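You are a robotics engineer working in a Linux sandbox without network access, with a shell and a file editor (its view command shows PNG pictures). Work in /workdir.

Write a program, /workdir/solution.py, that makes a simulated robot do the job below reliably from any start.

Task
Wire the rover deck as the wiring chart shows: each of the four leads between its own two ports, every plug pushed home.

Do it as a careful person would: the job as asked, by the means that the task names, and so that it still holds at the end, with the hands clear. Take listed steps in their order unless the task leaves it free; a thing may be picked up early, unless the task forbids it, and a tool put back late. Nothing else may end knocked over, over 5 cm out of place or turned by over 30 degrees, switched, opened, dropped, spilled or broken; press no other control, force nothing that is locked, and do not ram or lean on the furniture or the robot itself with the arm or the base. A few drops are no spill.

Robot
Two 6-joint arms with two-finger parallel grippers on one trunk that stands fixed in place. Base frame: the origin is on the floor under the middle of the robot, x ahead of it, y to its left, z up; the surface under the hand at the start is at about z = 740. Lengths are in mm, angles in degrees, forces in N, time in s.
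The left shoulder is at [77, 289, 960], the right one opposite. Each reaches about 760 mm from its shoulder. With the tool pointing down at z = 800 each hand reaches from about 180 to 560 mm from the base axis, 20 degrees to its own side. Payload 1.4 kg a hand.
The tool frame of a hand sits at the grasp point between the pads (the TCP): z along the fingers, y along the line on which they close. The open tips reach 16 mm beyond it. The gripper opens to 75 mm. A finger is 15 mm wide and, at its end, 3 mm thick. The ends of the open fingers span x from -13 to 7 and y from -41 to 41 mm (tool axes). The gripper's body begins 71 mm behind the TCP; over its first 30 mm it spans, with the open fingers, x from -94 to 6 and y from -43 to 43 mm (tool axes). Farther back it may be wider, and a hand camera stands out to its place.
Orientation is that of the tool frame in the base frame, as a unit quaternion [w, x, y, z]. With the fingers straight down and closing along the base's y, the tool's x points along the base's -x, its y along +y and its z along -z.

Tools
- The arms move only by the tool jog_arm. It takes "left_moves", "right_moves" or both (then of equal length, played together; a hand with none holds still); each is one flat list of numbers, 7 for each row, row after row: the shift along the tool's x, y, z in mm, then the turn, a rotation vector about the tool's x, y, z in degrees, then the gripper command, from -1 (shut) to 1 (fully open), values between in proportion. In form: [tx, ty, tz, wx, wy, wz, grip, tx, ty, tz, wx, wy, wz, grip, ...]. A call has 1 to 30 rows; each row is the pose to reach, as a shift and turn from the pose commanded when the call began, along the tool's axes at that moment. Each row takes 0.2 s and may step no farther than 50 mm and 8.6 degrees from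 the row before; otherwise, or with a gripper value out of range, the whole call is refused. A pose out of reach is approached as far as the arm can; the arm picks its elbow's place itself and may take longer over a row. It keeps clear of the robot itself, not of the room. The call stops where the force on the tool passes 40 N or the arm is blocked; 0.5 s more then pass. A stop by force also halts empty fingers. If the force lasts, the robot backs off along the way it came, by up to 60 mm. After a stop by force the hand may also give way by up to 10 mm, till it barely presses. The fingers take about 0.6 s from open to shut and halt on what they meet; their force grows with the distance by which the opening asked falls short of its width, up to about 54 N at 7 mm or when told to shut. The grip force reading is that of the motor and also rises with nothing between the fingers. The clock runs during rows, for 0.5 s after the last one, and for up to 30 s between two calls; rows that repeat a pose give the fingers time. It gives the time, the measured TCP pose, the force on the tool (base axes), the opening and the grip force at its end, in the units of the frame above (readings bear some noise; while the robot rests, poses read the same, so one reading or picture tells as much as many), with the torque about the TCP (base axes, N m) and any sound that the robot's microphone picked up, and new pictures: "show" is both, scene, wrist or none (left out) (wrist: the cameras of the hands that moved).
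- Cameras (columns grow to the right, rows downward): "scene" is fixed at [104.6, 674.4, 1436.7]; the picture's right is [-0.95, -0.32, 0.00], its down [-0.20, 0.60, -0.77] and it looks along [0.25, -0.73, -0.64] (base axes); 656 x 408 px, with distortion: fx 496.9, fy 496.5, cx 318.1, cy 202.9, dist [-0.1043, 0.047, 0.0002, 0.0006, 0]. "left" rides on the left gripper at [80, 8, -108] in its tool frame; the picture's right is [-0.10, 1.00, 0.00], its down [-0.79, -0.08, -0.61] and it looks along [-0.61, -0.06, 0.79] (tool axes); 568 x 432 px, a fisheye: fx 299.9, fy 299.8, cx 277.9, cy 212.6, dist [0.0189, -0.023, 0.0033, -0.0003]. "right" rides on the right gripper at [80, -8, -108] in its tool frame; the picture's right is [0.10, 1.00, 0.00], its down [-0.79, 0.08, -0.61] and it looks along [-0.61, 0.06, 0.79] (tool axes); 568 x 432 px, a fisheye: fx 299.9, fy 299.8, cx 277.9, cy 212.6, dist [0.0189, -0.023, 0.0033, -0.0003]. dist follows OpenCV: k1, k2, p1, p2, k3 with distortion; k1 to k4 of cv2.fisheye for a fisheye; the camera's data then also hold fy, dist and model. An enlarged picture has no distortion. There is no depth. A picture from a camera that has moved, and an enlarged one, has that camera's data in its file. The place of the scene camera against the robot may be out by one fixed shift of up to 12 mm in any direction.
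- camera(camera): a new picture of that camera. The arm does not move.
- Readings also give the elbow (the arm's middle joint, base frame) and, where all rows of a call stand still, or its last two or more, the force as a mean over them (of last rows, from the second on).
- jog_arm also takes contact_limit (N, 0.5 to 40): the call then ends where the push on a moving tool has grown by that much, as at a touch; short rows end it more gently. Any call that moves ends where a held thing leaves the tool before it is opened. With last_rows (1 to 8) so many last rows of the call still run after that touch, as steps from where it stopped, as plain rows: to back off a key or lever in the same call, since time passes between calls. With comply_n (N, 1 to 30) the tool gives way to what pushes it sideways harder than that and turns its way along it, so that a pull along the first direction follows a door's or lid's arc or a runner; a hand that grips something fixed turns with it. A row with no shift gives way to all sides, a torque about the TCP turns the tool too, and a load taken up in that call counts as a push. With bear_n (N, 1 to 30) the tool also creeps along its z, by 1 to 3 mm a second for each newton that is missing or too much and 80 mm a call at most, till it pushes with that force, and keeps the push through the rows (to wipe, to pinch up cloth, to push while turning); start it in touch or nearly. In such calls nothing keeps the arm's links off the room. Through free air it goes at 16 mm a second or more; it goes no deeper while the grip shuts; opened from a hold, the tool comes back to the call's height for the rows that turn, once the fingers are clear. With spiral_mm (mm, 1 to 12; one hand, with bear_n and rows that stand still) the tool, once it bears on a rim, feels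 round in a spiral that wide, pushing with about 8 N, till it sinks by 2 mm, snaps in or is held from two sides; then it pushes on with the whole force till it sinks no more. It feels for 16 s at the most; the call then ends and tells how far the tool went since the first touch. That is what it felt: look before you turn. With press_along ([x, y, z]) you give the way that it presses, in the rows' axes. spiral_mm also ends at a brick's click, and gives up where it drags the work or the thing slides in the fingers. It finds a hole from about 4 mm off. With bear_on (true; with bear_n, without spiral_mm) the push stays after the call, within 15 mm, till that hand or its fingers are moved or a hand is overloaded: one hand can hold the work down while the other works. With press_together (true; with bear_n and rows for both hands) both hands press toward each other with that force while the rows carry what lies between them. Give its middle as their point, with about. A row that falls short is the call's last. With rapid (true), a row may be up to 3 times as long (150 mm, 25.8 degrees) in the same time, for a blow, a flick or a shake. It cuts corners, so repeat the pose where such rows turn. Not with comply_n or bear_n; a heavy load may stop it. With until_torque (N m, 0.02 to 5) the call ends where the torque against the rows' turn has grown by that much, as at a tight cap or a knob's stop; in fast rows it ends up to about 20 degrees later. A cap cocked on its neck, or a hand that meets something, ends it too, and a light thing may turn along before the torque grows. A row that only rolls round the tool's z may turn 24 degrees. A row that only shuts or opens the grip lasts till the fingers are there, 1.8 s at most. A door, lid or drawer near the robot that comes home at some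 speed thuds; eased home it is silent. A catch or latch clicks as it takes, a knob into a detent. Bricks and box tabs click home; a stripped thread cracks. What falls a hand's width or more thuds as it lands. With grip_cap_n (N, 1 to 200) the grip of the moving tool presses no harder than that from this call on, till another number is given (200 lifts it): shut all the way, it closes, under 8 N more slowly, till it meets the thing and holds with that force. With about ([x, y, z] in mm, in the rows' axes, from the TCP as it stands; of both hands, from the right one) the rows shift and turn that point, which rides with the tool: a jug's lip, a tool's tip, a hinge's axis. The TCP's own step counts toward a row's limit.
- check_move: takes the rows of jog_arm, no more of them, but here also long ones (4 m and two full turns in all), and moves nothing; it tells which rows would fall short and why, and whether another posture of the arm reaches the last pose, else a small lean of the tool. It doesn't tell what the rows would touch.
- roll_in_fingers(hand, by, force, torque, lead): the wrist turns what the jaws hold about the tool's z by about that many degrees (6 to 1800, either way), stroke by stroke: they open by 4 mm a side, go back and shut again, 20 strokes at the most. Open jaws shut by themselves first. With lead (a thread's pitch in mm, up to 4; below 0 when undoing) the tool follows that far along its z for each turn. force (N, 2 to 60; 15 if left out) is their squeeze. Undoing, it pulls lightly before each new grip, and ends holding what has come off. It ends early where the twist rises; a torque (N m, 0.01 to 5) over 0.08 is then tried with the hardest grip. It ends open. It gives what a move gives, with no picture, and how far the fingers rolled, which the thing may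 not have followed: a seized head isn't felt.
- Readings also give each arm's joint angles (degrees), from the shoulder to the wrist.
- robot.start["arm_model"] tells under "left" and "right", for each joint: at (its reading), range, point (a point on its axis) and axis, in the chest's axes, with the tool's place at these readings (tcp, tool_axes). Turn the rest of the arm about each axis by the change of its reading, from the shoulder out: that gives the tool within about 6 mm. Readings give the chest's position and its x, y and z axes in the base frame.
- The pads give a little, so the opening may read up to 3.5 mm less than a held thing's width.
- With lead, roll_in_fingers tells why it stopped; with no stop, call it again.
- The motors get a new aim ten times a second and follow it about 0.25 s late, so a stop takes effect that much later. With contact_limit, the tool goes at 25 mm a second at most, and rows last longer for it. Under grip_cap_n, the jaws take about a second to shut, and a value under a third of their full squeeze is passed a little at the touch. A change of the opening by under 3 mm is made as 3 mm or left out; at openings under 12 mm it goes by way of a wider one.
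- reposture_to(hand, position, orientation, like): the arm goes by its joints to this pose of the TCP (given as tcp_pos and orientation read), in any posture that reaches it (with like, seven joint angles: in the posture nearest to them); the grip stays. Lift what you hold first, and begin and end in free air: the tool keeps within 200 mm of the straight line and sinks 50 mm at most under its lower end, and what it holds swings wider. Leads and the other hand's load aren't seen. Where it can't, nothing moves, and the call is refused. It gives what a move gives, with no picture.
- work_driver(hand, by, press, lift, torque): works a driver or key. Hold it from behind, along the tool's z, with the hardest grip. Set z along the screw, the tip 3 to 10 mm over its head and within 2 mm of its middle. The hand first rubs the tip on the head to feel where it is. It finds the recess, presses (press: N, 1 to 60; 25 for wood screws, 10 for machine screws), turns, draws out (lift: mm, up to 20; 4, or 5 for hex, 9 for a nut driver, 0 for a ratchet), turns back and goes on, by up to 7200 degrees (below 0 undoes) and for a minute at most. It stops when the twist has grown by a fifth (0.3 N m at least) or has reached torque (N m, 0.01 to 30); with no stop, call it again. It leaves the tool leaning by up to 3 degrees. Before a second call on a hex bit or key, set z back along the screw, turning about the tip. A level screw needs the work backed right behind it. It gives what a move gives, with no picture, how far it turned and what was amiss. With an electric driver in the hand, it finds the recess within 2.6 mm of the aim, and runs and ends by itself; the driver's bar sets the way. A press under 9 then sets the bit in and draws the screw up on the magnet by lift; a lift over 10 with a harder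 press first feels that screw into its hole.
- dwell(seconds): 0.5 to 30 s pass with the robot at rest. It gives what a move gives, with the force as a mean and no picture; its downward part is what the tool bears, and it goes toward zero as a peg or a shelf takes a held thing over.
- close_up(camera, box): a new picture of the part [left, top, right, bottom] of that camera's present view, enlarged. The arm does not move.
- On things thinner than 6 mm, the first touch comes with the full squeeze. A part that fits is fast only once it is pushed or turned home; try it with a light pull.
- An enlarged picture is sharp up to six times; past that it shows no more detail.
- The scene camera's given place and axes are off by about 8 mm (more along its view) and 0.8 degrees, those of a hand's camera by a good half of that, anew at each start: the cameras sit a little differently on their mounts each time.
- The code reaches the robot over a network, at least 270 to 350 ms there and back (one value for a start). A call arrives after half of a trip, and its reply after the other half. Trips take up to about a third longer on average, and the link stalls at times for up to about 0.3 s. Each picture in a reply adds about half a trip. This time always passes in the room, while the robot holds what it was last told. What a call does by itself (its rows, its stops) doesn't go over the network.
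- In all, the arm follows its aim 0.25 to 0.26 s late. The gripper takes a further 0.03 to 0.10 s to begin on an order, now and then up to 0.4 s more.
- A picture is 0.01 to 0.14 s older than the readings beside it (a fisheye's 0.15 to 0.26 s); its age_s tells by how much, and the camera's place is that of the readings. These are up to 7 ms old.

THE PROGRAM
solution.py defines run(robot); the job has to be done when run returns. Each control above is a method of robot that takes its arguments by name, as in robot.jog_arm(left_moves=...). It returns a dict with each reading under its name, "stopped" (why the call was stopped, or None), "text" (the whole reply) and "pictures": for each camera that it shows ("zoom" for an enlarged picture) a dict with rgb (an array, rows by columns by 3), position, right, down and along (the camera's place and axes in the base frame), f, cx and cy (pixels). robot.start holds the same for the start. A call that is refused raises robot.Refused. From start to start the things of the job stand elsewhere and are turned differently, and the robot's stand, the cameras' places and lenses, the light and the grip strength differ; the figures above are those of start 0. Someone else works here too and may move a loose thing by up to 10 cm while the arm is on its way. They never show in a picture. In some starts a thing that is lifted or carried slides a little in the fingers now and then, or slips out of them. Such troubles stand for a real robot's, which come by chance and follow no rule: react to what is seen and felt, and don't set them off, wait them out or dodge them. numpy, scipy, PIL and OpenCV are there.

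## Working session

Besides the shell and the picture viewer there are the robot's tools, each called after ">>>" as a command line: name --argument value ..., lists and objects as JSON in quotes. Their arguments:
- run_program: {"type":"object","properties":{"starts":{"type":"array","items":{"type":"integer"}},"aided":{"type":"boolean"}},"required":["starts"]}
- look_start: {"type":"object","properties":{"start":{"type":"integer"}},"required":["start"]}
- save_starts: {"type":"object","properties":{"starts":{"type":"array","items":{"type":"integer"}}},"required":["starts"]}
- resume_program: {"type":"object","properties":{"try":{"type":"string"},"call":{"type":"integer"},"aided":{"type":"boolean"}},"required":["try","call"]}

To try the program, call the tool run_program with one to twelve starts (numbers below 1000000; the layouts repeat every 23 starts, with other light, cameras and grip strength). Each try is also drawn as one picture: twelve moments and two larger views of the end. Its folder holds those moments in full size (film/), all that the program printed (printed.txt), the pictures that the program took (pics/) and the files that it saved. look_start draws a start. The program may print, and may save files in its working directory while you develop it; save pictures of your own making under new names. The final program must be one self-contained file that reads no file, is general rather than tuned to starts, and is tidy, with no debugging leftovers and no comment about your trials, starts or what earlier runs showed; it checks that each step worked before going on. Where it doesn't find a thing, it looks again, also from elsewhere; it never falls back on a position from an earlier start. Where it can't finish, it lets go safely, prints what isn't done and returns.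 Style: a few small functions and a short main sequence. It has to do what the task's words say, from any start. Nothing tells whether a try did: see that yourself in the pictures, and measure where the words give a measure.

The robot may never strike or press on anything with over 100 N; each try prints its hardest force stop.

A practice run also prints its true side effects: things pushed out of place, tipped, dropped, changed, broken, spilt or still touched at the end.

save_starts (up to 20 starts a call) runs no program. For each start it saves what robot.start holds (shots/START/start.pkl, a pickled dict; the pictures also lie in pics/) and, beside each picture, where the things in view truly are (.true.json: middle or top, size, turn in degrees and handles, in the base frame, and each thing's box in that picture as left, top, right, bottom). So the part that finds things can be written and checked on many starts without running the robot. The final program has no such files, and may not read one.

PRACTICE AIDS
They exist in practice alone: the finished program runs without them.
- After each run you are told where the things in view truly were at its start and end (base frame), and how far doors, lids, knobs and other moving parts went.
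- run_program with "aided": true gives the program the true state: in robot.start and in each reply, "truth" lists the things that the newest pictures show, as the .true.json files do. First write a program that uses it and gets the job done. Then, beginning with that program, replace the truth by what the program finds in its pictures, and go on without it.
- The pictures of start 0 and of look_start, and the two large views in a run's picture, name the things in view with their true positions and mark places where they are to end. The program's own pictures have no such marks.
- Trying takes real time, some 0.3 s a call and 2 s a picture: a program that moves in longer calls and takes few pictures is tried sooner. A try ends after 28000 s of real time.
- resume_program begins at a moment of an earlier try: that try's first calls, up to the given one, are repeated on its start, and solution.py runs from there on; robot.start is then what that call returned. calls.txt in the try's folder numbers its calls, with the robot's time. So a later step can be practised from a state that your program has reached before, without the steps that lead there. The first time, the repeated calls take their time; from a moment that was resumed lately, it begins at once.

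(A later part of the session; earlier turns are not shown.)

>>> run_program --starts '[690,691,692,693,694,695,696,697,698,699,700,701]'

```text
start 690: the program ran to its end; ended at 723 s after 329 calls; force stops 1, the hardest at 40 N; side effects: none; picture: runs/064_start690/film.png
truly, at the start (base frame, mm): red deck lead middle [283.0, 155.0, 743.0]; red plug middle [250.0, 48.0, 746.0], turned 175.0 degrees; red plug middle [296.0, 44.0, 746.0], turned 175.0 degrees; blue deck lead middle [380.0, 186.0, 743.0]; blue plug middle [393.0, 76.0, 746.0], turned -161.0 degrees; blue plug middle [436.0, 90.0, 746.0], turned -161.0 degrees; green deck lead middle [422.0, -109.0, 743.0]; green plug middle [403.0, 4.0, 746.0], turned -2.0 degrees; green plug middle [449.0, 2.0, 746.0], turned -2.0 degrees; yellow deck lead middle [237.0, -233.0, 742.0]; yellow plug middle [270.0, -115.0, 747.0], turned -26.0 degrees; yellow plug middle [311.0, -135.0, 747.0], turned -26.0 degrees; gps receiver middle [410.0, 520.0, 748.0], turned -90.0 degrees
truly, at the end (base frame, mm): red deck lead middle [365.0, 181.0, 759.0]; red plug middle [466.0, 100.0, 776.0], turned -90.0 degrees; red plug middle [466.0, 262.0, 776.0], turned -90.0 degrees; blue deck lead middle [364.0, 97.0, 758.0]; blue plug middle [466.0, 20.0, 776.0], turned -90.0 degrees; blue plug middle [466.0, 175.0, 776.0], turned -89.0 degrees; green deck lead middle [364.0, -95.0, 759.0]; green plug middle [468.0, -20.0, 776.0], turned -90.0 degrees; green plug middle [468.0, -172.0, 776.0], turned -90.0 degrees; yellow deck lead middle [358.0, -159.0, 758.0]; yellow plug middle [468.0, -60.0, 776.0], turned -90.0 degrees; yellow plug middle [468.0, -259.0, 776.0], turned -91.0 degrees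; gps receiver middle [410.0, 520.0, 748.0], turned -90.0 degrees; teal mailer right inner wall middle [373.0, 617.0, 741.0], turned to 0.0 degrees (shut 90.0, open 0.0); teal mailer right wall top middle [373.0, 649.0, 741.0], turned to 0.0 degrees (shut 90.0, open 0.0); teal mailer right front ear middle [291.0, 691.0, 741.0], turned to -0.0 degrees (shut 90.0, open 0.0)
truly, parts that move: teal mailer right inner wall turns from 90 (shut) to 0 (open) degrees: 0 at the start, 0 to 0 on the way, 0 at the end; teal mailer right wall top turns from 90 (shut) to 0 (open) degrees: 0 at the start, 0 to 0 on the way, 0 at the end; teal mailer right front ear turns from 90 (shut) to 0 (open) degrees: -0 at the start, -0 to -0 on the way, -0 at the end; teal mailer right outer wall turns from 90 (shut) to 0 (open) degrees: -0 at the start, -0 to -0 on the way, -0 at the end

start 691: the program ran to its end; ended at 810 s after 384 calls; force stops 0; side effects: none; picture: runs/064_start691/film.png
truly, at the start (base frame, mm): red deck lead middle [391.0, 102.0, 743.0]; red plug middle [366.0, 15.0, 746.0], turned 146.0 degrees; red plug middle [404.0, -11.0, 746.0], turned 146.0 degrees; blue deck lead middle [418.0, 193.0, 743.0]; blue plug middle [419.0, 82.0, 746.0], turned -168.0 degrees; blue plug middle [463.0, 91.0, 746.0], turned -168.0 degrees; green deck lead middle [439.0, -215.0, 743.0]; green plug middle [469.0, -105.0, 746.0], turned -29.0 degrees; green plug middle [511.0, -127.0, 746.0], turned -27.0 degrees; yellow deck lead middle [383.0, -204.0, 744.0]; yellow plug middle [376.0, -82.0, 747.0], turned -4.0 degrees; yellow plug middle [421.0, -86.0, 747.0], turned -9.0 degrees
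truly, at the end (base frame, mm): red deck lead middle [420.0, 113.0, 758.0]; red plug middle [516.0, 50.0, 776.0], turned -88.0 degrees; red plug middle [516.0, 212.0, 776.0], turned -90.0 degrees; blue deck lead middle [420.0, 66.0, 765.0]; blue plug middle [516.0, -30.0, 776.0], turned -91.0 degrees; blue plug middle [516.0, 125.0, 776.0], turned -90.0 degrees; green deck lead middle [416.0, -157.0, 760.0]; green plug middle [518.0, -70.0, 776.0], turned -89.0 degrees; green plug middle [518.0, -222.0, 776.0], turned -90.0 degrees; yellow deck lead middle [409.0, -199.0, 757.0]; yellow plug middle [518.0, -110.0, 776.0], turned -90.0 degrees; yellow plug middle [518.0, -310.0, 776.0], turned -91.0 degrees; gps receiver middle [460.0, 470.0, 748.0], turned -90.0 degrees; teal mailer right inner wall middle [423.0, 567.0, 741.0], turned to 0.0 degrees (shut 90.0, open 0.0); teal mailer right wall top middle [423.0, 599.0, 741.0], turned to 0.0 degrees (shut 90.0, open 0.0); teal mailer right front ear middle [341.0, 641.0, 741.0], turned to -0.0 degrees (shut 90.0, open 0.0)
truly, parts that move: teal mailer right inner wall turns from 90 (shut) to 0 (open) degrees: 0 at the start, 0 to 0 on the way, 0 at the end; teal mailer right wall top turns from 90 (shut) to 0 (open) degrees: 0 at the start, 0 to 0 on the way, 0 at the end; teal mailer right front ear turns from 90 (shut) to 0 (open) degrees: -0 at the start, -0 to -0 on the way, -0 at the end

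start 692: the program ran to its end; ended at 721 s after 332 calls; force stops 0; side effects: none; picture: runs/064_start692/film.png
truly, at the start (base frame, mm): red deck lead middle [265.0, 289.0, 743.0]; red plug middle [258.0, 177.0, 746.0], turned -172.0 degrees; red plug middle [303.0, 184.0, 746.0], turned -172.0 degrees; blue deck lead middle [459.0, 196.0, 743.0]; blue plug middle [382.0, 115.0, 746.0], turned 149.0 degrees; blue plug middle [421.0, 91.0, 746.0], turned 149.0 degrees; green deck lead middle [426.0, -199.0, 743.0]; green plug middle [369.0, -101.0, 746.0], turned 19.0 degrees; green plug middle [412.0, -86.0, 746.0], turned 19.0 degrees; yellow deck lead middle [281.0, -131.0, 743.0]; yellow plug middle [279.0, -8.0, 747.0], turned -10.0 degrees; yellow plug middle [324.0, -16.0, 747.0], turned -10.0 degrees
truly, at the end (base frame, mm): red deck lead middle [365.0, 230.0, 759.0]; red plug middle [466.0, 150.0, 776.0], turned -89.0 degrees; red plug middle [466.0, 312.0, 776.0], turned -89.0 degrees; blue deck lead middle [438.0, 176.0, 754.0]; blue plug middle [466.0, 70.0, 776.0], turned -89.0 degrees; blue plug middle [466.0, 225.0, 776.0], turned -90.0 degrees; green deck lead middle [364.0, -50.0, 757.0]; green plug middle [468.0, 30.0, 776.0], turned -90.0 degrees; green plug middle [468.0, -122.0, 776.0], turned -90.0 degrees; yellow deck lead middle [358.0, -111.0, 757.0]; yellow plug middle [468.0, -10.0, 775.0], turned -90.0 degrees; yellow plug middle [468.0, -210.0, 776.0], turned -90.0 degrees; gps receiver middle [410.0, 570.0, 748.0], turned -90.0 degrees; teal mailer right inner wall middle [373.0, 667.0, 741.0], turned to 0.0 degrees (shut 90.0, open 0.0); teal mailer right wall top middle [373.0, 699.0, 741.0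], turned to 0.0 degrees (shut 90.0, open 0.0)
truly, parts that move: teal mailer right inner wall turns from 90 (shut) to 0 (open) degrees: 0 at the start, 0 to 0 on the way, 0 at the end; teal mailer right wall top turns from 90 (shut) to 0 (open) degrees: 0 at the start, 0 to 0 on the way, 0 at the end; teal mailer right outer wall turns from 90 (shut) to 0 (open) degrees: -0 at the start, -0 to -0 on the way, -0 at the end; teal mailer right front ear turns from 90 (shut) to 0 (open) degrees: -0 at the start, -0 to -0 on the way, -0 at the end

start 693: the program ran to its end; ended at 707 s after 332 calls; force stops 0; side effects: none; picture: runs/064_start693/film.png
truly, at the start (base frame, mm): red deck lead middle [305.0, 217.0, 743.0]; red plug middle [254.0, 118.0, 746.0], turned 165.0 degrees; red plug middle [298.0, 106.0, 746.0], turned 165.0 degrees; blue deck lead middle [399.0, 209.0, 743.0]; blue plug middle [367.0, 102.0, 746.0], turned 175.0 degrees; blue plug middle [413.0, 98.0, 746.0], turned 175.0 degrees; green deck lead middle [456.0, -168.0, 743.0]; green plug middle [403.0, -67.0, 746.0], turned 16.0 degrees; green plug middle [447.0, -55.0, 746.0], turned 16.0 degrees; yellow deck lead middle [247.0, -140.0, 743.0]; yellow plug middle [282.0, -22.0, 747.0], turned -28.0 degrees; yellow plug middle [323.0, -44.0, 747.0], turned -28.0 degrees; gps receiver middle [410.0, 570.0, 748.0], turned -90.0 degrees
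truly, at the end (base frame, mm): red deck lead middle [365.0, 231.0, 759.0]; red plug middle [466.0, 150.0, 776.0], turned -90.0 degrees; red plug middle [466.0, 312.0, 776.0], turned -90.0 degrees; blue deck lead middle [364.0, 147.0, 758.0]; blue plug middle [466.0, 70.0, 776.0], turned -90.0 degrees; blue plug middle [466.0, 225.0, 776.0], turned -89.0 degrees; green deck lead middle [363.0, -46.0, 758.0]; green plug middle [468.0, 30.0, 776.0], turned -90.0 degrees; green plug middle [468.0, -122.0, 776.0], turned -90.0 degrees; yellow deck lead middle [358.0, -110.0, 758.0]; yellow plug middle [468.0, -10.0, 776.0], turned -90.0 degrees; yellow plug middle [468.0, -210.0, 776.0], turned -91.0 degrees; gps receiver middle [410.0, 570.0, 748.0], turned -90.0 degrees; teal mailer right inner wall middle [374.0, 667.0, 741.0], turned to 0.0 degrees (shut 90.0, open 0.0); teal mailer right wall top middle [374.0, 699.0, 741.0], turned to 0.0 degrees (shut 90.0, open 0.0)
truly, parts that move: teal mailer right inner wall turns from 90 (shut) to 0 (open) degrees: 0 at the start, 0 to 0 on the way, 0 at the end; teal mailer right wall top turns from 90 (shut) to 0 (open) degrees: 0 at the start, 0 to 0 on the way, 0 at the end

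start 694: the program ran to its end; ended at 798 s after 371 calls; force stops 1, the hardest at 40 N; side effects: none; picture: runs/064_start694/film.png
truly, at the start (base frame, mm): red deck lead middle [322.0, 87.0, 743.0]; red plug middle [282.0, -16.0, 746.0], turned 171.0 degrees; red plug middle [327.0, -24.0, 746.0], turned 171.0 degrees; blue deck lead middle [369.0, 180.0, 743.0]; blue plug middle [384.0, 70.0, 746.0], turned -162.0 degrees; blue plug middle [427.0, 85.0, 746.0], turned -159.0 degrees; green deck lead middle [456.0, -276.0, 743.0]; green plug middle [383.0, -188.0, 746.0], turned 28.0 degrees; green plug middle [423.0, -167.0, 746.0], turned 28.0 degrees; yellow deck lead middle [316.0, -301.0, 743.0]; yellow plug middle [259.0, -192.0, 747.0], turned 17.0 degrees; yellow plug middle [303.0, -179.0, 747.0], turned 17.0 degrees
truly, at the end (base frame, mm): red deck lead middle [365.0, 131.0, 759.0]; red plug middle [466.0, 50.0, 776.0], turned -90.0 degrees; red plug middle [466.0, 212.0, 776.0], turned -90.0 degrees; blue deck lead middle [364.0, 49.0, 758.0]; blue plug middle [466.0, -30.0, 776.0], turned -90.0 degrees; blue plug middle [466.0, 125.0, 776.0], turned -90.0 degrees; green deck lead middle [364.0, -147.0, 758.0]; green plug middle [468.0, -70.0, 776.0], turned -90.0 degrees; green plug middle [468.0, -222.0, 776.0], turned -90.0 degrees; yellow deck lead middle [358.0, -210.0, 758.0]; yellow plug middle [468.0, -110.0, 776.0], turned -90.0 degrees; yellow plug middle [468.0, -310.0, 776.0], turned -90.0 degrees; gps receiver middle [410.0, 470.0, 748.0], turned -90.0 degrees; teal mailer right inner wall middle [373.0, 567.0, 741.0], turned to 0.0 degrees (shut 90.0, open 0.0); teal mailer right wall top middle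 [373.0, 599.0, 741.0], turned to 0.0 degrees (shut 90.0, open 0.0); teal mailer right front ear middle [291.0, 641.0, 741.0], turned to -0.0 degrees (shut 90.0, open 0.0)
truly, parts that move: teal mailer right inner wall turns from 90 (shut) to 0 (open) degrees: 0 at the start, 0 to 0 on the way, 0 at the end; teal mailer right wall top turns from 90 (shut) to 0 (open) degrees: 0 at the start, 0 to 0 on the way, 0 at the end; teal mailer right front ear turns from 90 (shut) to 0 (open) degrees: -0 at the start, -0 to -0 on the way, -0 at the end; teal mailer right outer wall turns from 90 (shut) to 0 (open) degrees: -0 at the start, -0 to -0 on the way, -0 at the end

start 695: the program ran to its end; ended at 913 s after 428 calls; force stops 0; side effects: none; picture: runs/064_start695/film.png
truly, at the start (base frame, mm): red deck lead middle [425.0, 377.0, 743.0]; red plug middle [400.0, 268.0, 746.0], turned 179.0 degrees; red plug middle [446.0, 267.0, 746.0], turned 179.0 degrees; blue deck lead middle [474.0, 252.0, 744.0]; blue plug middle [459.0, 144.0, 746.0], turned -179.0 degrees; blue plug middle [505.0, 145.0, 746.0], turned -179.0 degrees; green deck lead middle [393.0, -33.0, 743.0]; green plug middle [406.0, 78.0, 746.0], turned -18.0 degrees; green plug middle [449.0, 69.0, 746.0], turned -18.0 degrees; yellow deck lead middle [269.0, -55.0, 740.0]; yellow plug middle [312.0, 72.0, 747.0], turned -21.0 degrees; yellow plug middle [347.0, 24.0, 747.0], turned -25.0 degrees; gps receiver middle [460.0, 620.0, 748.0], turned -90.0 degrees
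truly, at the end (base frame, mm): red deck lead middle [428.0, 273.0, 765.0]; red plug middle [515.0, 201.0, 776.0], turned -91.0 degrees; red plug middle [516.0, 361.0, 776.0], turned -88.0 degrees; blue deck lead middle [440.0, 228.0, 761.0]; blue plug middle [516.0, 275.0, 776.0], turned -90.0 degrees; blue plug middle [516.0, 121.0, 776.0], turned -91.0 degrees; green deck lead middle [414.0, 4.0, 759.0]; green plug middle [518.0, 80.0, 776.0], turned -90.0 degrees; green plug middle [518.0, -72.0, 776.0], turned -90.0 degrees; yellow deck lead middle [408.0, -60.0, 758.0]; yellow plug middle [518.0, 40.0, 776.0], turned -90.0 degrees; yellow plug middle [518.0, -160.0, 776.0], turned -90.0 degrees; gps receiver middle [460.0, 620.0, 748.0], turned -90.0 degrees
truly, parts that move: teal mailer right inner wall turns from 90 (shut) to 0 (open) degrees: 0 at the start, 0 to 0 on the way, 0 at the end; teal mailer right wall top turns from 90 (shut) to 0 (open) degrees: 0 at the start, 0 to 0 on the way, 0 at the end
Trying again: the fingers did not close on the blue plug alone

start 696: the program ran to its end; ended at 844 s after 372 calls; force stops 1, the hardest at 40 N; side effects: none; picture: runs/064_start696/film.png
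truly, at the start (base frame, mm): red deck lead middle [325.0, 300.0, 743.0]; red plug middle [281.0, 198.0, 746.0], turned 168.0 degrees; red plug middle [326.0, 188.0, 746.0], turned 168.0 degrees; blue deck lead middle [469.0, 257.0, 743.0]; blue plug middle [393.0, 175.0, 746.0], turned 149.0 degrees; blue plug middle [433.0, 152.0, 746.0], turned 149.0 degrees; green deck lead middle [472.0, -22.0, 743.0]; green plug middle [395.0, 61.0, 746.0], turned 31.0 degrees; green plug middle [434.0, 85.0, 746.0], turned 31.0 degrees; yellow deck lead middle [312.0, -60.0, 743.0]; yellow plug middle [280.0, 59.0, 747.0], turned 4.0 degrees; yellow plug middle [326.0, 62.0, 747.0], turned 4.0 degrees; gps receiver middle [410.0, 620.0, 748.0], turned -90.0 degrees; wiring chart middle [704.0, 100.0, 873.0], turned -91.0 degrees
truly, at the end (base frame, mm): red deck lead middle [365.0, 280.0, 759.0]; red plug middle [466.0, 200.0, 776.0], turned -89.0 degrees; red plug middle [466.0, 362.0, 776.0], turned -89.0 degrees; blue deck lead middle [438.0, 225.0, 753.0]; blue plug middle [466.0, 120.0, 776.0], turned -90.0 degrees; blue plug middle [465.0, 274.0, 776.0], turned -88.0 degrees; green deck lead middle [439.0, -20.0, 753.0]; green plug middle [468.0, 80.0, 776.0], turned -90.0 degrees; green plug middle [468.0, -72.0, 776.0], turned -90.0 degrees; yellow deck lead middle [358.0, -61.0, 757.0]; yellow plug middle [468.0, 40.0, 776.0], turned -90.0 degrees; yellow plug middle [468.0, -160.0, 776.0], turned -90.0 degrees; gps receiver middle [410.0, 620.0, 748.0], turned -90.0 degrees; teal mailer right inner wall middle [374.0, 717.0, 741.0], turned to 0.0 degrees (shut 90.0, open 0.0)
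truly, parts that move: teal mailer right inner wall turns from 90 (shut) to 0 (open) degrees: 0 at the start, 0 to 0 on the way, 0 at the end; teal mailer right wall top turns from 90 (shut) to 0 (open) degrees: 0 at the start, 0 to 0 on the way, 0 at the end

start 697: the program ran to its end; ended at 771 s after 374 calls; force stops 0; side effects: none; picture: runs/064_start697/film.png
truly, at the start (base frame, mm): red deck lead middle [238.0, 107.0, 742.0]; red plug middle [275.0, 2.0, 746.0], turned -148.0 degrees; red plug middle [314.0, 26.0, 746.0], turned -148.0 degrees; blue deck lead middle [390.0, 119.0, 743.0]; blue plug middle [408.0, 8.0, 746.0], turned -159.0 degrees; blue plug middle [451.0, 25.0, 746.0], turned -159.0 degrees; green deck lead middle [402.0, -199.0, 744.0]; green plug middle [413.0, -85.0, 746.0], turned -19.0 degrees; green plug middle [459.0, -99.0, 746.0], turned -17.0 degrees; yellow deck lead middle [358.0, -169.0, 743.0]; yellow plug middle [291.0, -68.0, 747.0], turned 20.0 degrees; yellow plug middle [331.0, -47.0, 747.0], turned 20.0 degrees
truly, at the end (base frame, mm): red deck lead middle [365.0, 131.0, 759.0]; red plug middle [466.0, 50.0, 776.0], turned -89.0 degrees; red plug middle [466.0, 212.0, 776.0], turned -90.0 degrees; blue deck lead middle [364.0, 47.0, 758.0]; blue plug middle [466.0, -30.0, 776.0], turned -90.0 degrees; blue plug middle [466.0, 125.0, 776.0], turned -89.0 degrees; green deck lead middle [363.0, -144.0, 759.0]; green plug middle [468.0, -70.0, 776.0], turned -90.0 degrees; green plug middle [469.0, -222.0, 776.0], turned -90.0 degrees; yellow deck lead middle [359.0, -211.0, 757.0]; yellow plug middle [468.0, -110.0, 776.0], turned -90.0 degrees; yellow plug middle [468.0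, -310.0, 776.0], turned -91.0 degrees; gps receiver middle [410.0, 470.0, 748.0], turned -90.0 degrees; teal mailer right inner wall middle [373.0, 567.0, 741.0], turned to 0.0 degrees (shut 90.0, open 0.0); teal mailer right wall top middle [373.0, 599.0, 741.0], turned to 0.0 degrees (shut 90.0, open 0.0); teal mailer right front ear middle [291.0, 641.0, 741.0], turned to -0.0 degrees (shut 90.0, open 0.0)
truly, parts that move: teal mailer right inner wall turns from 90 (shut) to 0 (open) degrees: 0 at the start, 0 to 0 on the way, 0 at the end; teal mailer right wall top turns from 90 (shut) to 0 (open) degrees: 0 at the start, 0 to 0 on the way, 0 at the end; teal mailer right front ear turns from 90 (shut) to 0 (open) degrees: -0 at the start, -0 to -0 on the way, -0 at the end

start 698: the program ran to its end; ended at 704 s after 333 calls; force stops 0; side effects: none; picture: runs/064_start698/film.png
truly, at the start (base frame, mm): red deck lead middle [273.0, 211.0, 743.0]; red plug middle [278.0, 99.0, 746.0], turned -166.0 degrees; red plug middle [322.0, 111.0, 746.0], turned -166.0 degrees; blue deck lead middle [437.0, 126.0, 743.0]; blue plug middle [367.0, 39.0, 746.0], turned 153.0 degrees; blue plug middle [408.0, 19.0, 746.0], turned 153.0 degrees; green deck lead middle [438.0, -325.0, 743.0]; green plug middle [391.0, -221.0, 746.0], turned 13.0 degrees; green plug middle [436.0, -211.0, 746.0], turned 13.0 degrees; yellow deck lead middle [348.0, -153.0, 743.0]; yellow plug middle [293.0, -51.0, 747.0], turned 30.0 degrees; yellow plug middle [333.0, -28.0, 747.0], turned 30.0 degrees; wiring chart middle [741.0, -127.0, 873.0], turned -88.0 degrees
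truly, at the end (base frame, mm): red deck lead middle [365.0, 130.0, 759.0]; red plug middle [466.0, 50.0, 776.0], turned -89.0 degrees; red plug middle [466.0, 212.0, 776.0], turned -89.0 degrees; blue deck lead middle [364.0, 46.0, 758.0]; blue plug middle [466.0, -30.0, 776.0], turned -91.0 degrees; blue plug middle [466.0, 125.0, 776.0], turned -89.0 degrees; green deck lead middle [364.0, -150.0, 757.0]; green plug middle [468.0, -70.0, 776.0], turned -90.0 degrees; green plug middle [468.0, -222.0, 776.0], turned -90.0 degrees; yellow deck lead middle [359.0, -202.0, 758.0]; yellow plug middle [468.0, -110.0, 776.0], turned -90.0 degrees; yellow plug middle [468.0, -310.0, 776.0], turned -90.0 degrees; gps receiver middle [410.0, 470.0, 748.0], turned -90.0 degrees; teal mailer right inner wall middle [374.0, 567.0, 741.0], turned to 0.0 degrees (shut 90.0, open 0.0); teal mailer right wall top middle [374.0, 599.0, 741.0], turned to 0.0 degrees (shut 90.0, open 0.0); teal mailer right front ear middle [291.0, 641.0, 741.0], turned to -0.0 degrees (shut 90.0, open 0.0)
truly, parts that move: teal mailer right inner wall turns from 90 (shut) to 0 (open) degrees: 0 at the start, 0 to 0 on the way, 0 at the end; teal mailer right wall top turns from 90 (shut) to 0 (open) degrees: 0 at the start, 0 to 0 on the way, 0 at the end; teal mailer right front ear turns from 90 (shut) to 0 (open) degrees: -0 at the start, -0 to -0 on the way, -0 at the end; teal mailer right outer wall turns from 90 (shut) to 0 (open) degrees: -0 at the start, -0 to -0 on the way, -0 at the end

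start 699: the program ran to its end; ended at 888 s after 416 calls; force stops 1, the hardest at 40 N; side effects: none; picture: runs/064_start699/film.png
truly, at the start (base frame, mm): red deck lead middle [325.0, 275.0, 743.0]; red plug middle [265.0, 180.0, 746.0], turned 160.0 degrees; red plug middle [308.0, 164.0, 746.0], turned 160.0 degrees; blue deck lead middle [411.0, 345.0, 743.0]; blue plug middle [401.0, 234.0, 746.0], turned -173.0 degrees; blue plug middle [447.0, 239.0, 746.0], turned -173.0 degrees; green deck lead middle [476.0, -2.0, 743.0]; green plug middle [394.0, 77.0, 746.0], turned 34.0 degrees; green plug middle [432.0, 103.0, 746.0], turned 34.0 degrees; yellow deck lead middle [253.0, -135.0, 743.0]; yellow plug middle [290.0, -18.0, 747.0], turned -28.0 degrees; yellow plug middle [330.0, -40.0, 747.0], turned -28.0 degrees; gps receiver middle [410.0, 620.0, 748.0], turned -90.0 degrees
truly, at the end (base frame, mm): red deck lead middle [365.0, 282.0, 759.0]; red plug middle [466.0, 200.0, 776.0], turned -90.0 degrees; red plug middle [466.0, 362.0, 776.0], turned -90.0 degrees; blue deck lead middle [364.0, 199.0, 758.0]; blue plug middle [466.0, 120.0, 776.0], turned -90.0 degrees; blue plug middle [465.0, 274.0, 776.0], turned -87.0 degrees; green deck lead middle [381.0, 4.0, 756.0]; green plug middle [468.0, -72.0, 776.0], turned -91.0 degrees; green plug middle [468.0, 80.0, 776.0], turned -90.0 degrees; yellow deck lead middle [358.0, -60.0, 757.0]; yellow plug middle [468.0, 40.0, 776.0], turned -91.0 degrees; yellow plug middle [468.0, -160.0, 776.0], turned -90.0 degrees; gps receiver middle [410.0, 620.0, 748.0], turned -90.0 degrees; teal mailer right inner wall middle [373.0, 717.0, 741.0], turned to 0.0 degrees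 (shut 90.0, open 0.0)
truly, parts that move: teal mailer right inner wall turns from 90 (shut) to 0 (open) degrees: 0 at the start, 0 to 0 on the way, 0 at the end; teal mailer right wall top turns from 90 (shut) to 0 (open) degrees: 0 at the start, 0 to 0 on the way, 0 at the end
Trying again: the yellow plug sits badly in the fingers

start 700: the program ran to its end; ended at 707 s after 327 calls; force stops 0; side effects: none; picture: runs/064_start700/film.png
truly, at the start (base frame, mm): red deck lead middle [359.0, 195.0, 743.0]; red plug middle [306.0, 97.0, 746.0], turned 163.0 degrees; red plug middle [350.0, 84.0, 746.0], turned 163.0 degrees; blue deck lead middle [440.0, 148.0, 743.0]; blue plug middle [438.0, 37.0, 746.0], turned -169.0 degrees; blue plug middle [483.0, 46.0, 746.0], turned -169.0 degrees; green deck lead middle [440.0, -289.0, 743.0]; green plug middle [455.0, -174.0, 746.0], turned -18.0 degrees; green plug middle [498.0, -192.0, 746.0], turned -22.0 degrees; yellow deck lead middle [400.0, -189.0, 743.0]; yellow plug middle [414.0, -68.0, 747.0], turned -15.0 degrees; yellow plug middle [458.0, -81.0, 747.0], turned -18.0 degrees
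truly, at the end (base frame, mm): red deck lead middle [415.0, 131.0, 759.0]; red plug middle [516.0, 50.0, 776.0], turned -90.0 degrees; red plug middle [516.0, 212.0, 776.0], turned -90.0 degrees; blue deck lead middle [414.0, 47.0, 758.0]; blue plug middle [516.0, -30.0, 776.0], turned -90.0 degrees; blue plug middle [516.0, 125.0, 776.0], turned -89.0 degrees; green deck lead middle [417.0, -162.0, 758.0]; green plug middle [518.0, -70.0, 776.0], turned -89.0 degrees; green plug middle [518.0, -222.0, 776.0], turned -90.0 degrees; yellow deck lead middle [409.0, -202.0, 758.0]; yellow plug middle [518.0, -110.0, 776.0], turned -90.0 degrees; yellow plug middle [518.0, -310.0, 776.0], turned -91.0 degrees; gps receiver middle [460.0, 470.0, 748.0], turned -90.0 degrees; teal mailer right inner wall middle [424.0, 567.0, 741.0], turned to 0.0 degrees (shut 90.0, open 0.0); teal mailer right wall top middle [424.0, 599.0, 741.0], turned to 0.0 degrees (shut 90.0, open 0.0); teal mailer right front ear middle [341.0, 641.0, 741.0], turned to -0.0 degrees (shut 90.0, open 0.0)
truly, parts that move: teal mailer right inner wall turns from 90 (shut) to 0 (open) degrees: 0 at the start, 0 to 0 on the way, 0 at the end; teal mailer right wall top turns from 90 (shut) to 0 (open) degrees: 0 at the start, 0 to 0 on the way, 0 at the end; teal mailer right front ear turns from 90 (shut) to 0 (open) degrees: -0 at the start, -0 to -0 on the way, -0 at the end

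start 701: the program ran to its end; ended at 827 s after 385 calls; force stops 0; side effects: none; picture: runs/064_start701/film.png
truly, at the start (base frame, mm): red deck lead middle [332.0, 112.0, 744.0]; red plug middle [299.0, 4.0, 746.0], turned 173.0 degrees; red plug middle [344.0, 3.0, 746.0], turned 173.0 degrees; blue deck lead middle [369.0, 181.0, 744.0]; blue plug middle [407.0, 79.0, 746.0], turned -144.0 degrees; blue plug middle [450.0, 100.0, 746.0], turned -147.0 degrees; green deck lead middle [482.0, -285.0, 743.0]; green plug middle [409.0, -197.0, 746.0], turned 28.0 degrees; green plug middle [449.0, -176.0, 746.0], turned 28.0 degrees; yellow deck lead middle [245.0, -223.0, 743.0]; yellow plug middle [283.0, -106.0, 747.0], turned -29.0 degrees; yellow plug middle [324.0, -128.0, 747.0], turned -29.0 degrees
truly, at the end (base frame, mm): red deck lead middle [388.0, 112.0, 764.0]; red plug middle [466.0, 50.0, 776.0], turned 90.0 degrees; red plug middle [466.0, 212.0, 776.0], turned -89.0 degrees; blue deck lead middle [380.0, 77.0, 755.0]; blue plug middle [466.0, -30.0, 776.0], turned -91.0 degrees; blue plug middle [466.0, 125.0, 776.0], turned -90.0 degrees; green deck lead middle [364.0, -145.0, 757.0]; green plug middle [468.0, -70.0, 776.0], turned -90.0 degrees; green plug middle [468.0, -222.0, 776.0], turned -90.0 degrees; yellow deck lead middle [358.0, -210.0, 758.0]; yellow plug middle [468.0, -110.0, 776.0], turned -90.0 degrees; yellow plug middle [468.0, -310.0, 776.0], turned -90.0 degrees; gps receiver middle [410.0, 470.0, 748.0], turned -90.0 degrees; teal mailer right inner wall middle [374.0, 567.0, 741.0], turned to 0.0 degrees (shut 90.0, open 0.0); teal mailer right wall top middle [374.0, 599.0, 741.0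], turned to 0.0 degrees (shut 90.0, open 0.0); teal mailer right front ear middle [291.0, 641.0, 741.0], turned to -0.0 degrees (shut 90.0, open 0.0)
truly, parts that move: teal mailer right inner wall turns from 90 (shut) to 0 (open) degrees: 0 at the start, 0 to 0 on the way, 0 at the end; teal mailer right wall top turns from 90 (shut) to 0 (open) degrees: 0 at the start, 0 to 0 on the way, 0 at the end; teal mailer right front ear turns from 90 (shut) to 0 (open) degrees: -0 at the start, -0 to -0 on the way, -0 at the end
```

```bash
cd /workdir && ls runs/064_start699 && head -30 runs/064_start699/calls.txt && cat runs/064_start699/printed.txt && ls runs/064_start699/pics | head -20 && ls runs/064_start699/film
```

```text
calls.txt
film
film.png
pics
printed.txt
solution.py
1 0.9 s reposture_to
2 2.9 s jog_arm
3 4.0 s reposture_to
4 8.5 s jog_arm
5 11.7 s jog_arm
6 12.1 s close_up
7 13.8 s jog_arm
8 14.2 s close_up
9 16.5 s jog_arm
10 16.9 s camera
11 19.1 s jog_arm
12 19.4 s close_up
13 22.4 s jog_arm
14 22.7 s close_up
15 27.6 s jog_arm
16 28.0 s close_up
17 34.4 s jog_arm
18 34.8 s close_up
19 39.6 s jog_arm
20 39.9 s close_up
21 45.0 s jog_arm
22 48.3 s jog_arm
23 48.7 s close_up
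24 50.4 s jog_arm
25 50.7 s close_up
26 52.8 s jog_arm
27 53.1 s camera
28 55.8 s jog_arm
29 56.1 s close_up
30 58.6 s jog_arm
Trying again: the yellow plug sits badly in the fingers
000_left.json
000_left.png
000_right.json
000_right.png
000_scene.json
000_scene.png
007_zoom.json
007_zoom.png
010_zoom.json
010_zoom.png
012_left.json
012_left.png
015_zoom.json
015_zoom.png
017_zoom.json
017_zoom.png
020_zoom.json
020_zoom.png
023_zoom.json
023_zoom.png
00_0s.png
01_40s.png
02_61s.png
03_100s.png
04_149s.png
05_211s.png
06_265s.png
07_371s.png
08_524s.png
09_685s.png
10_762s.png
11_888s.png
```

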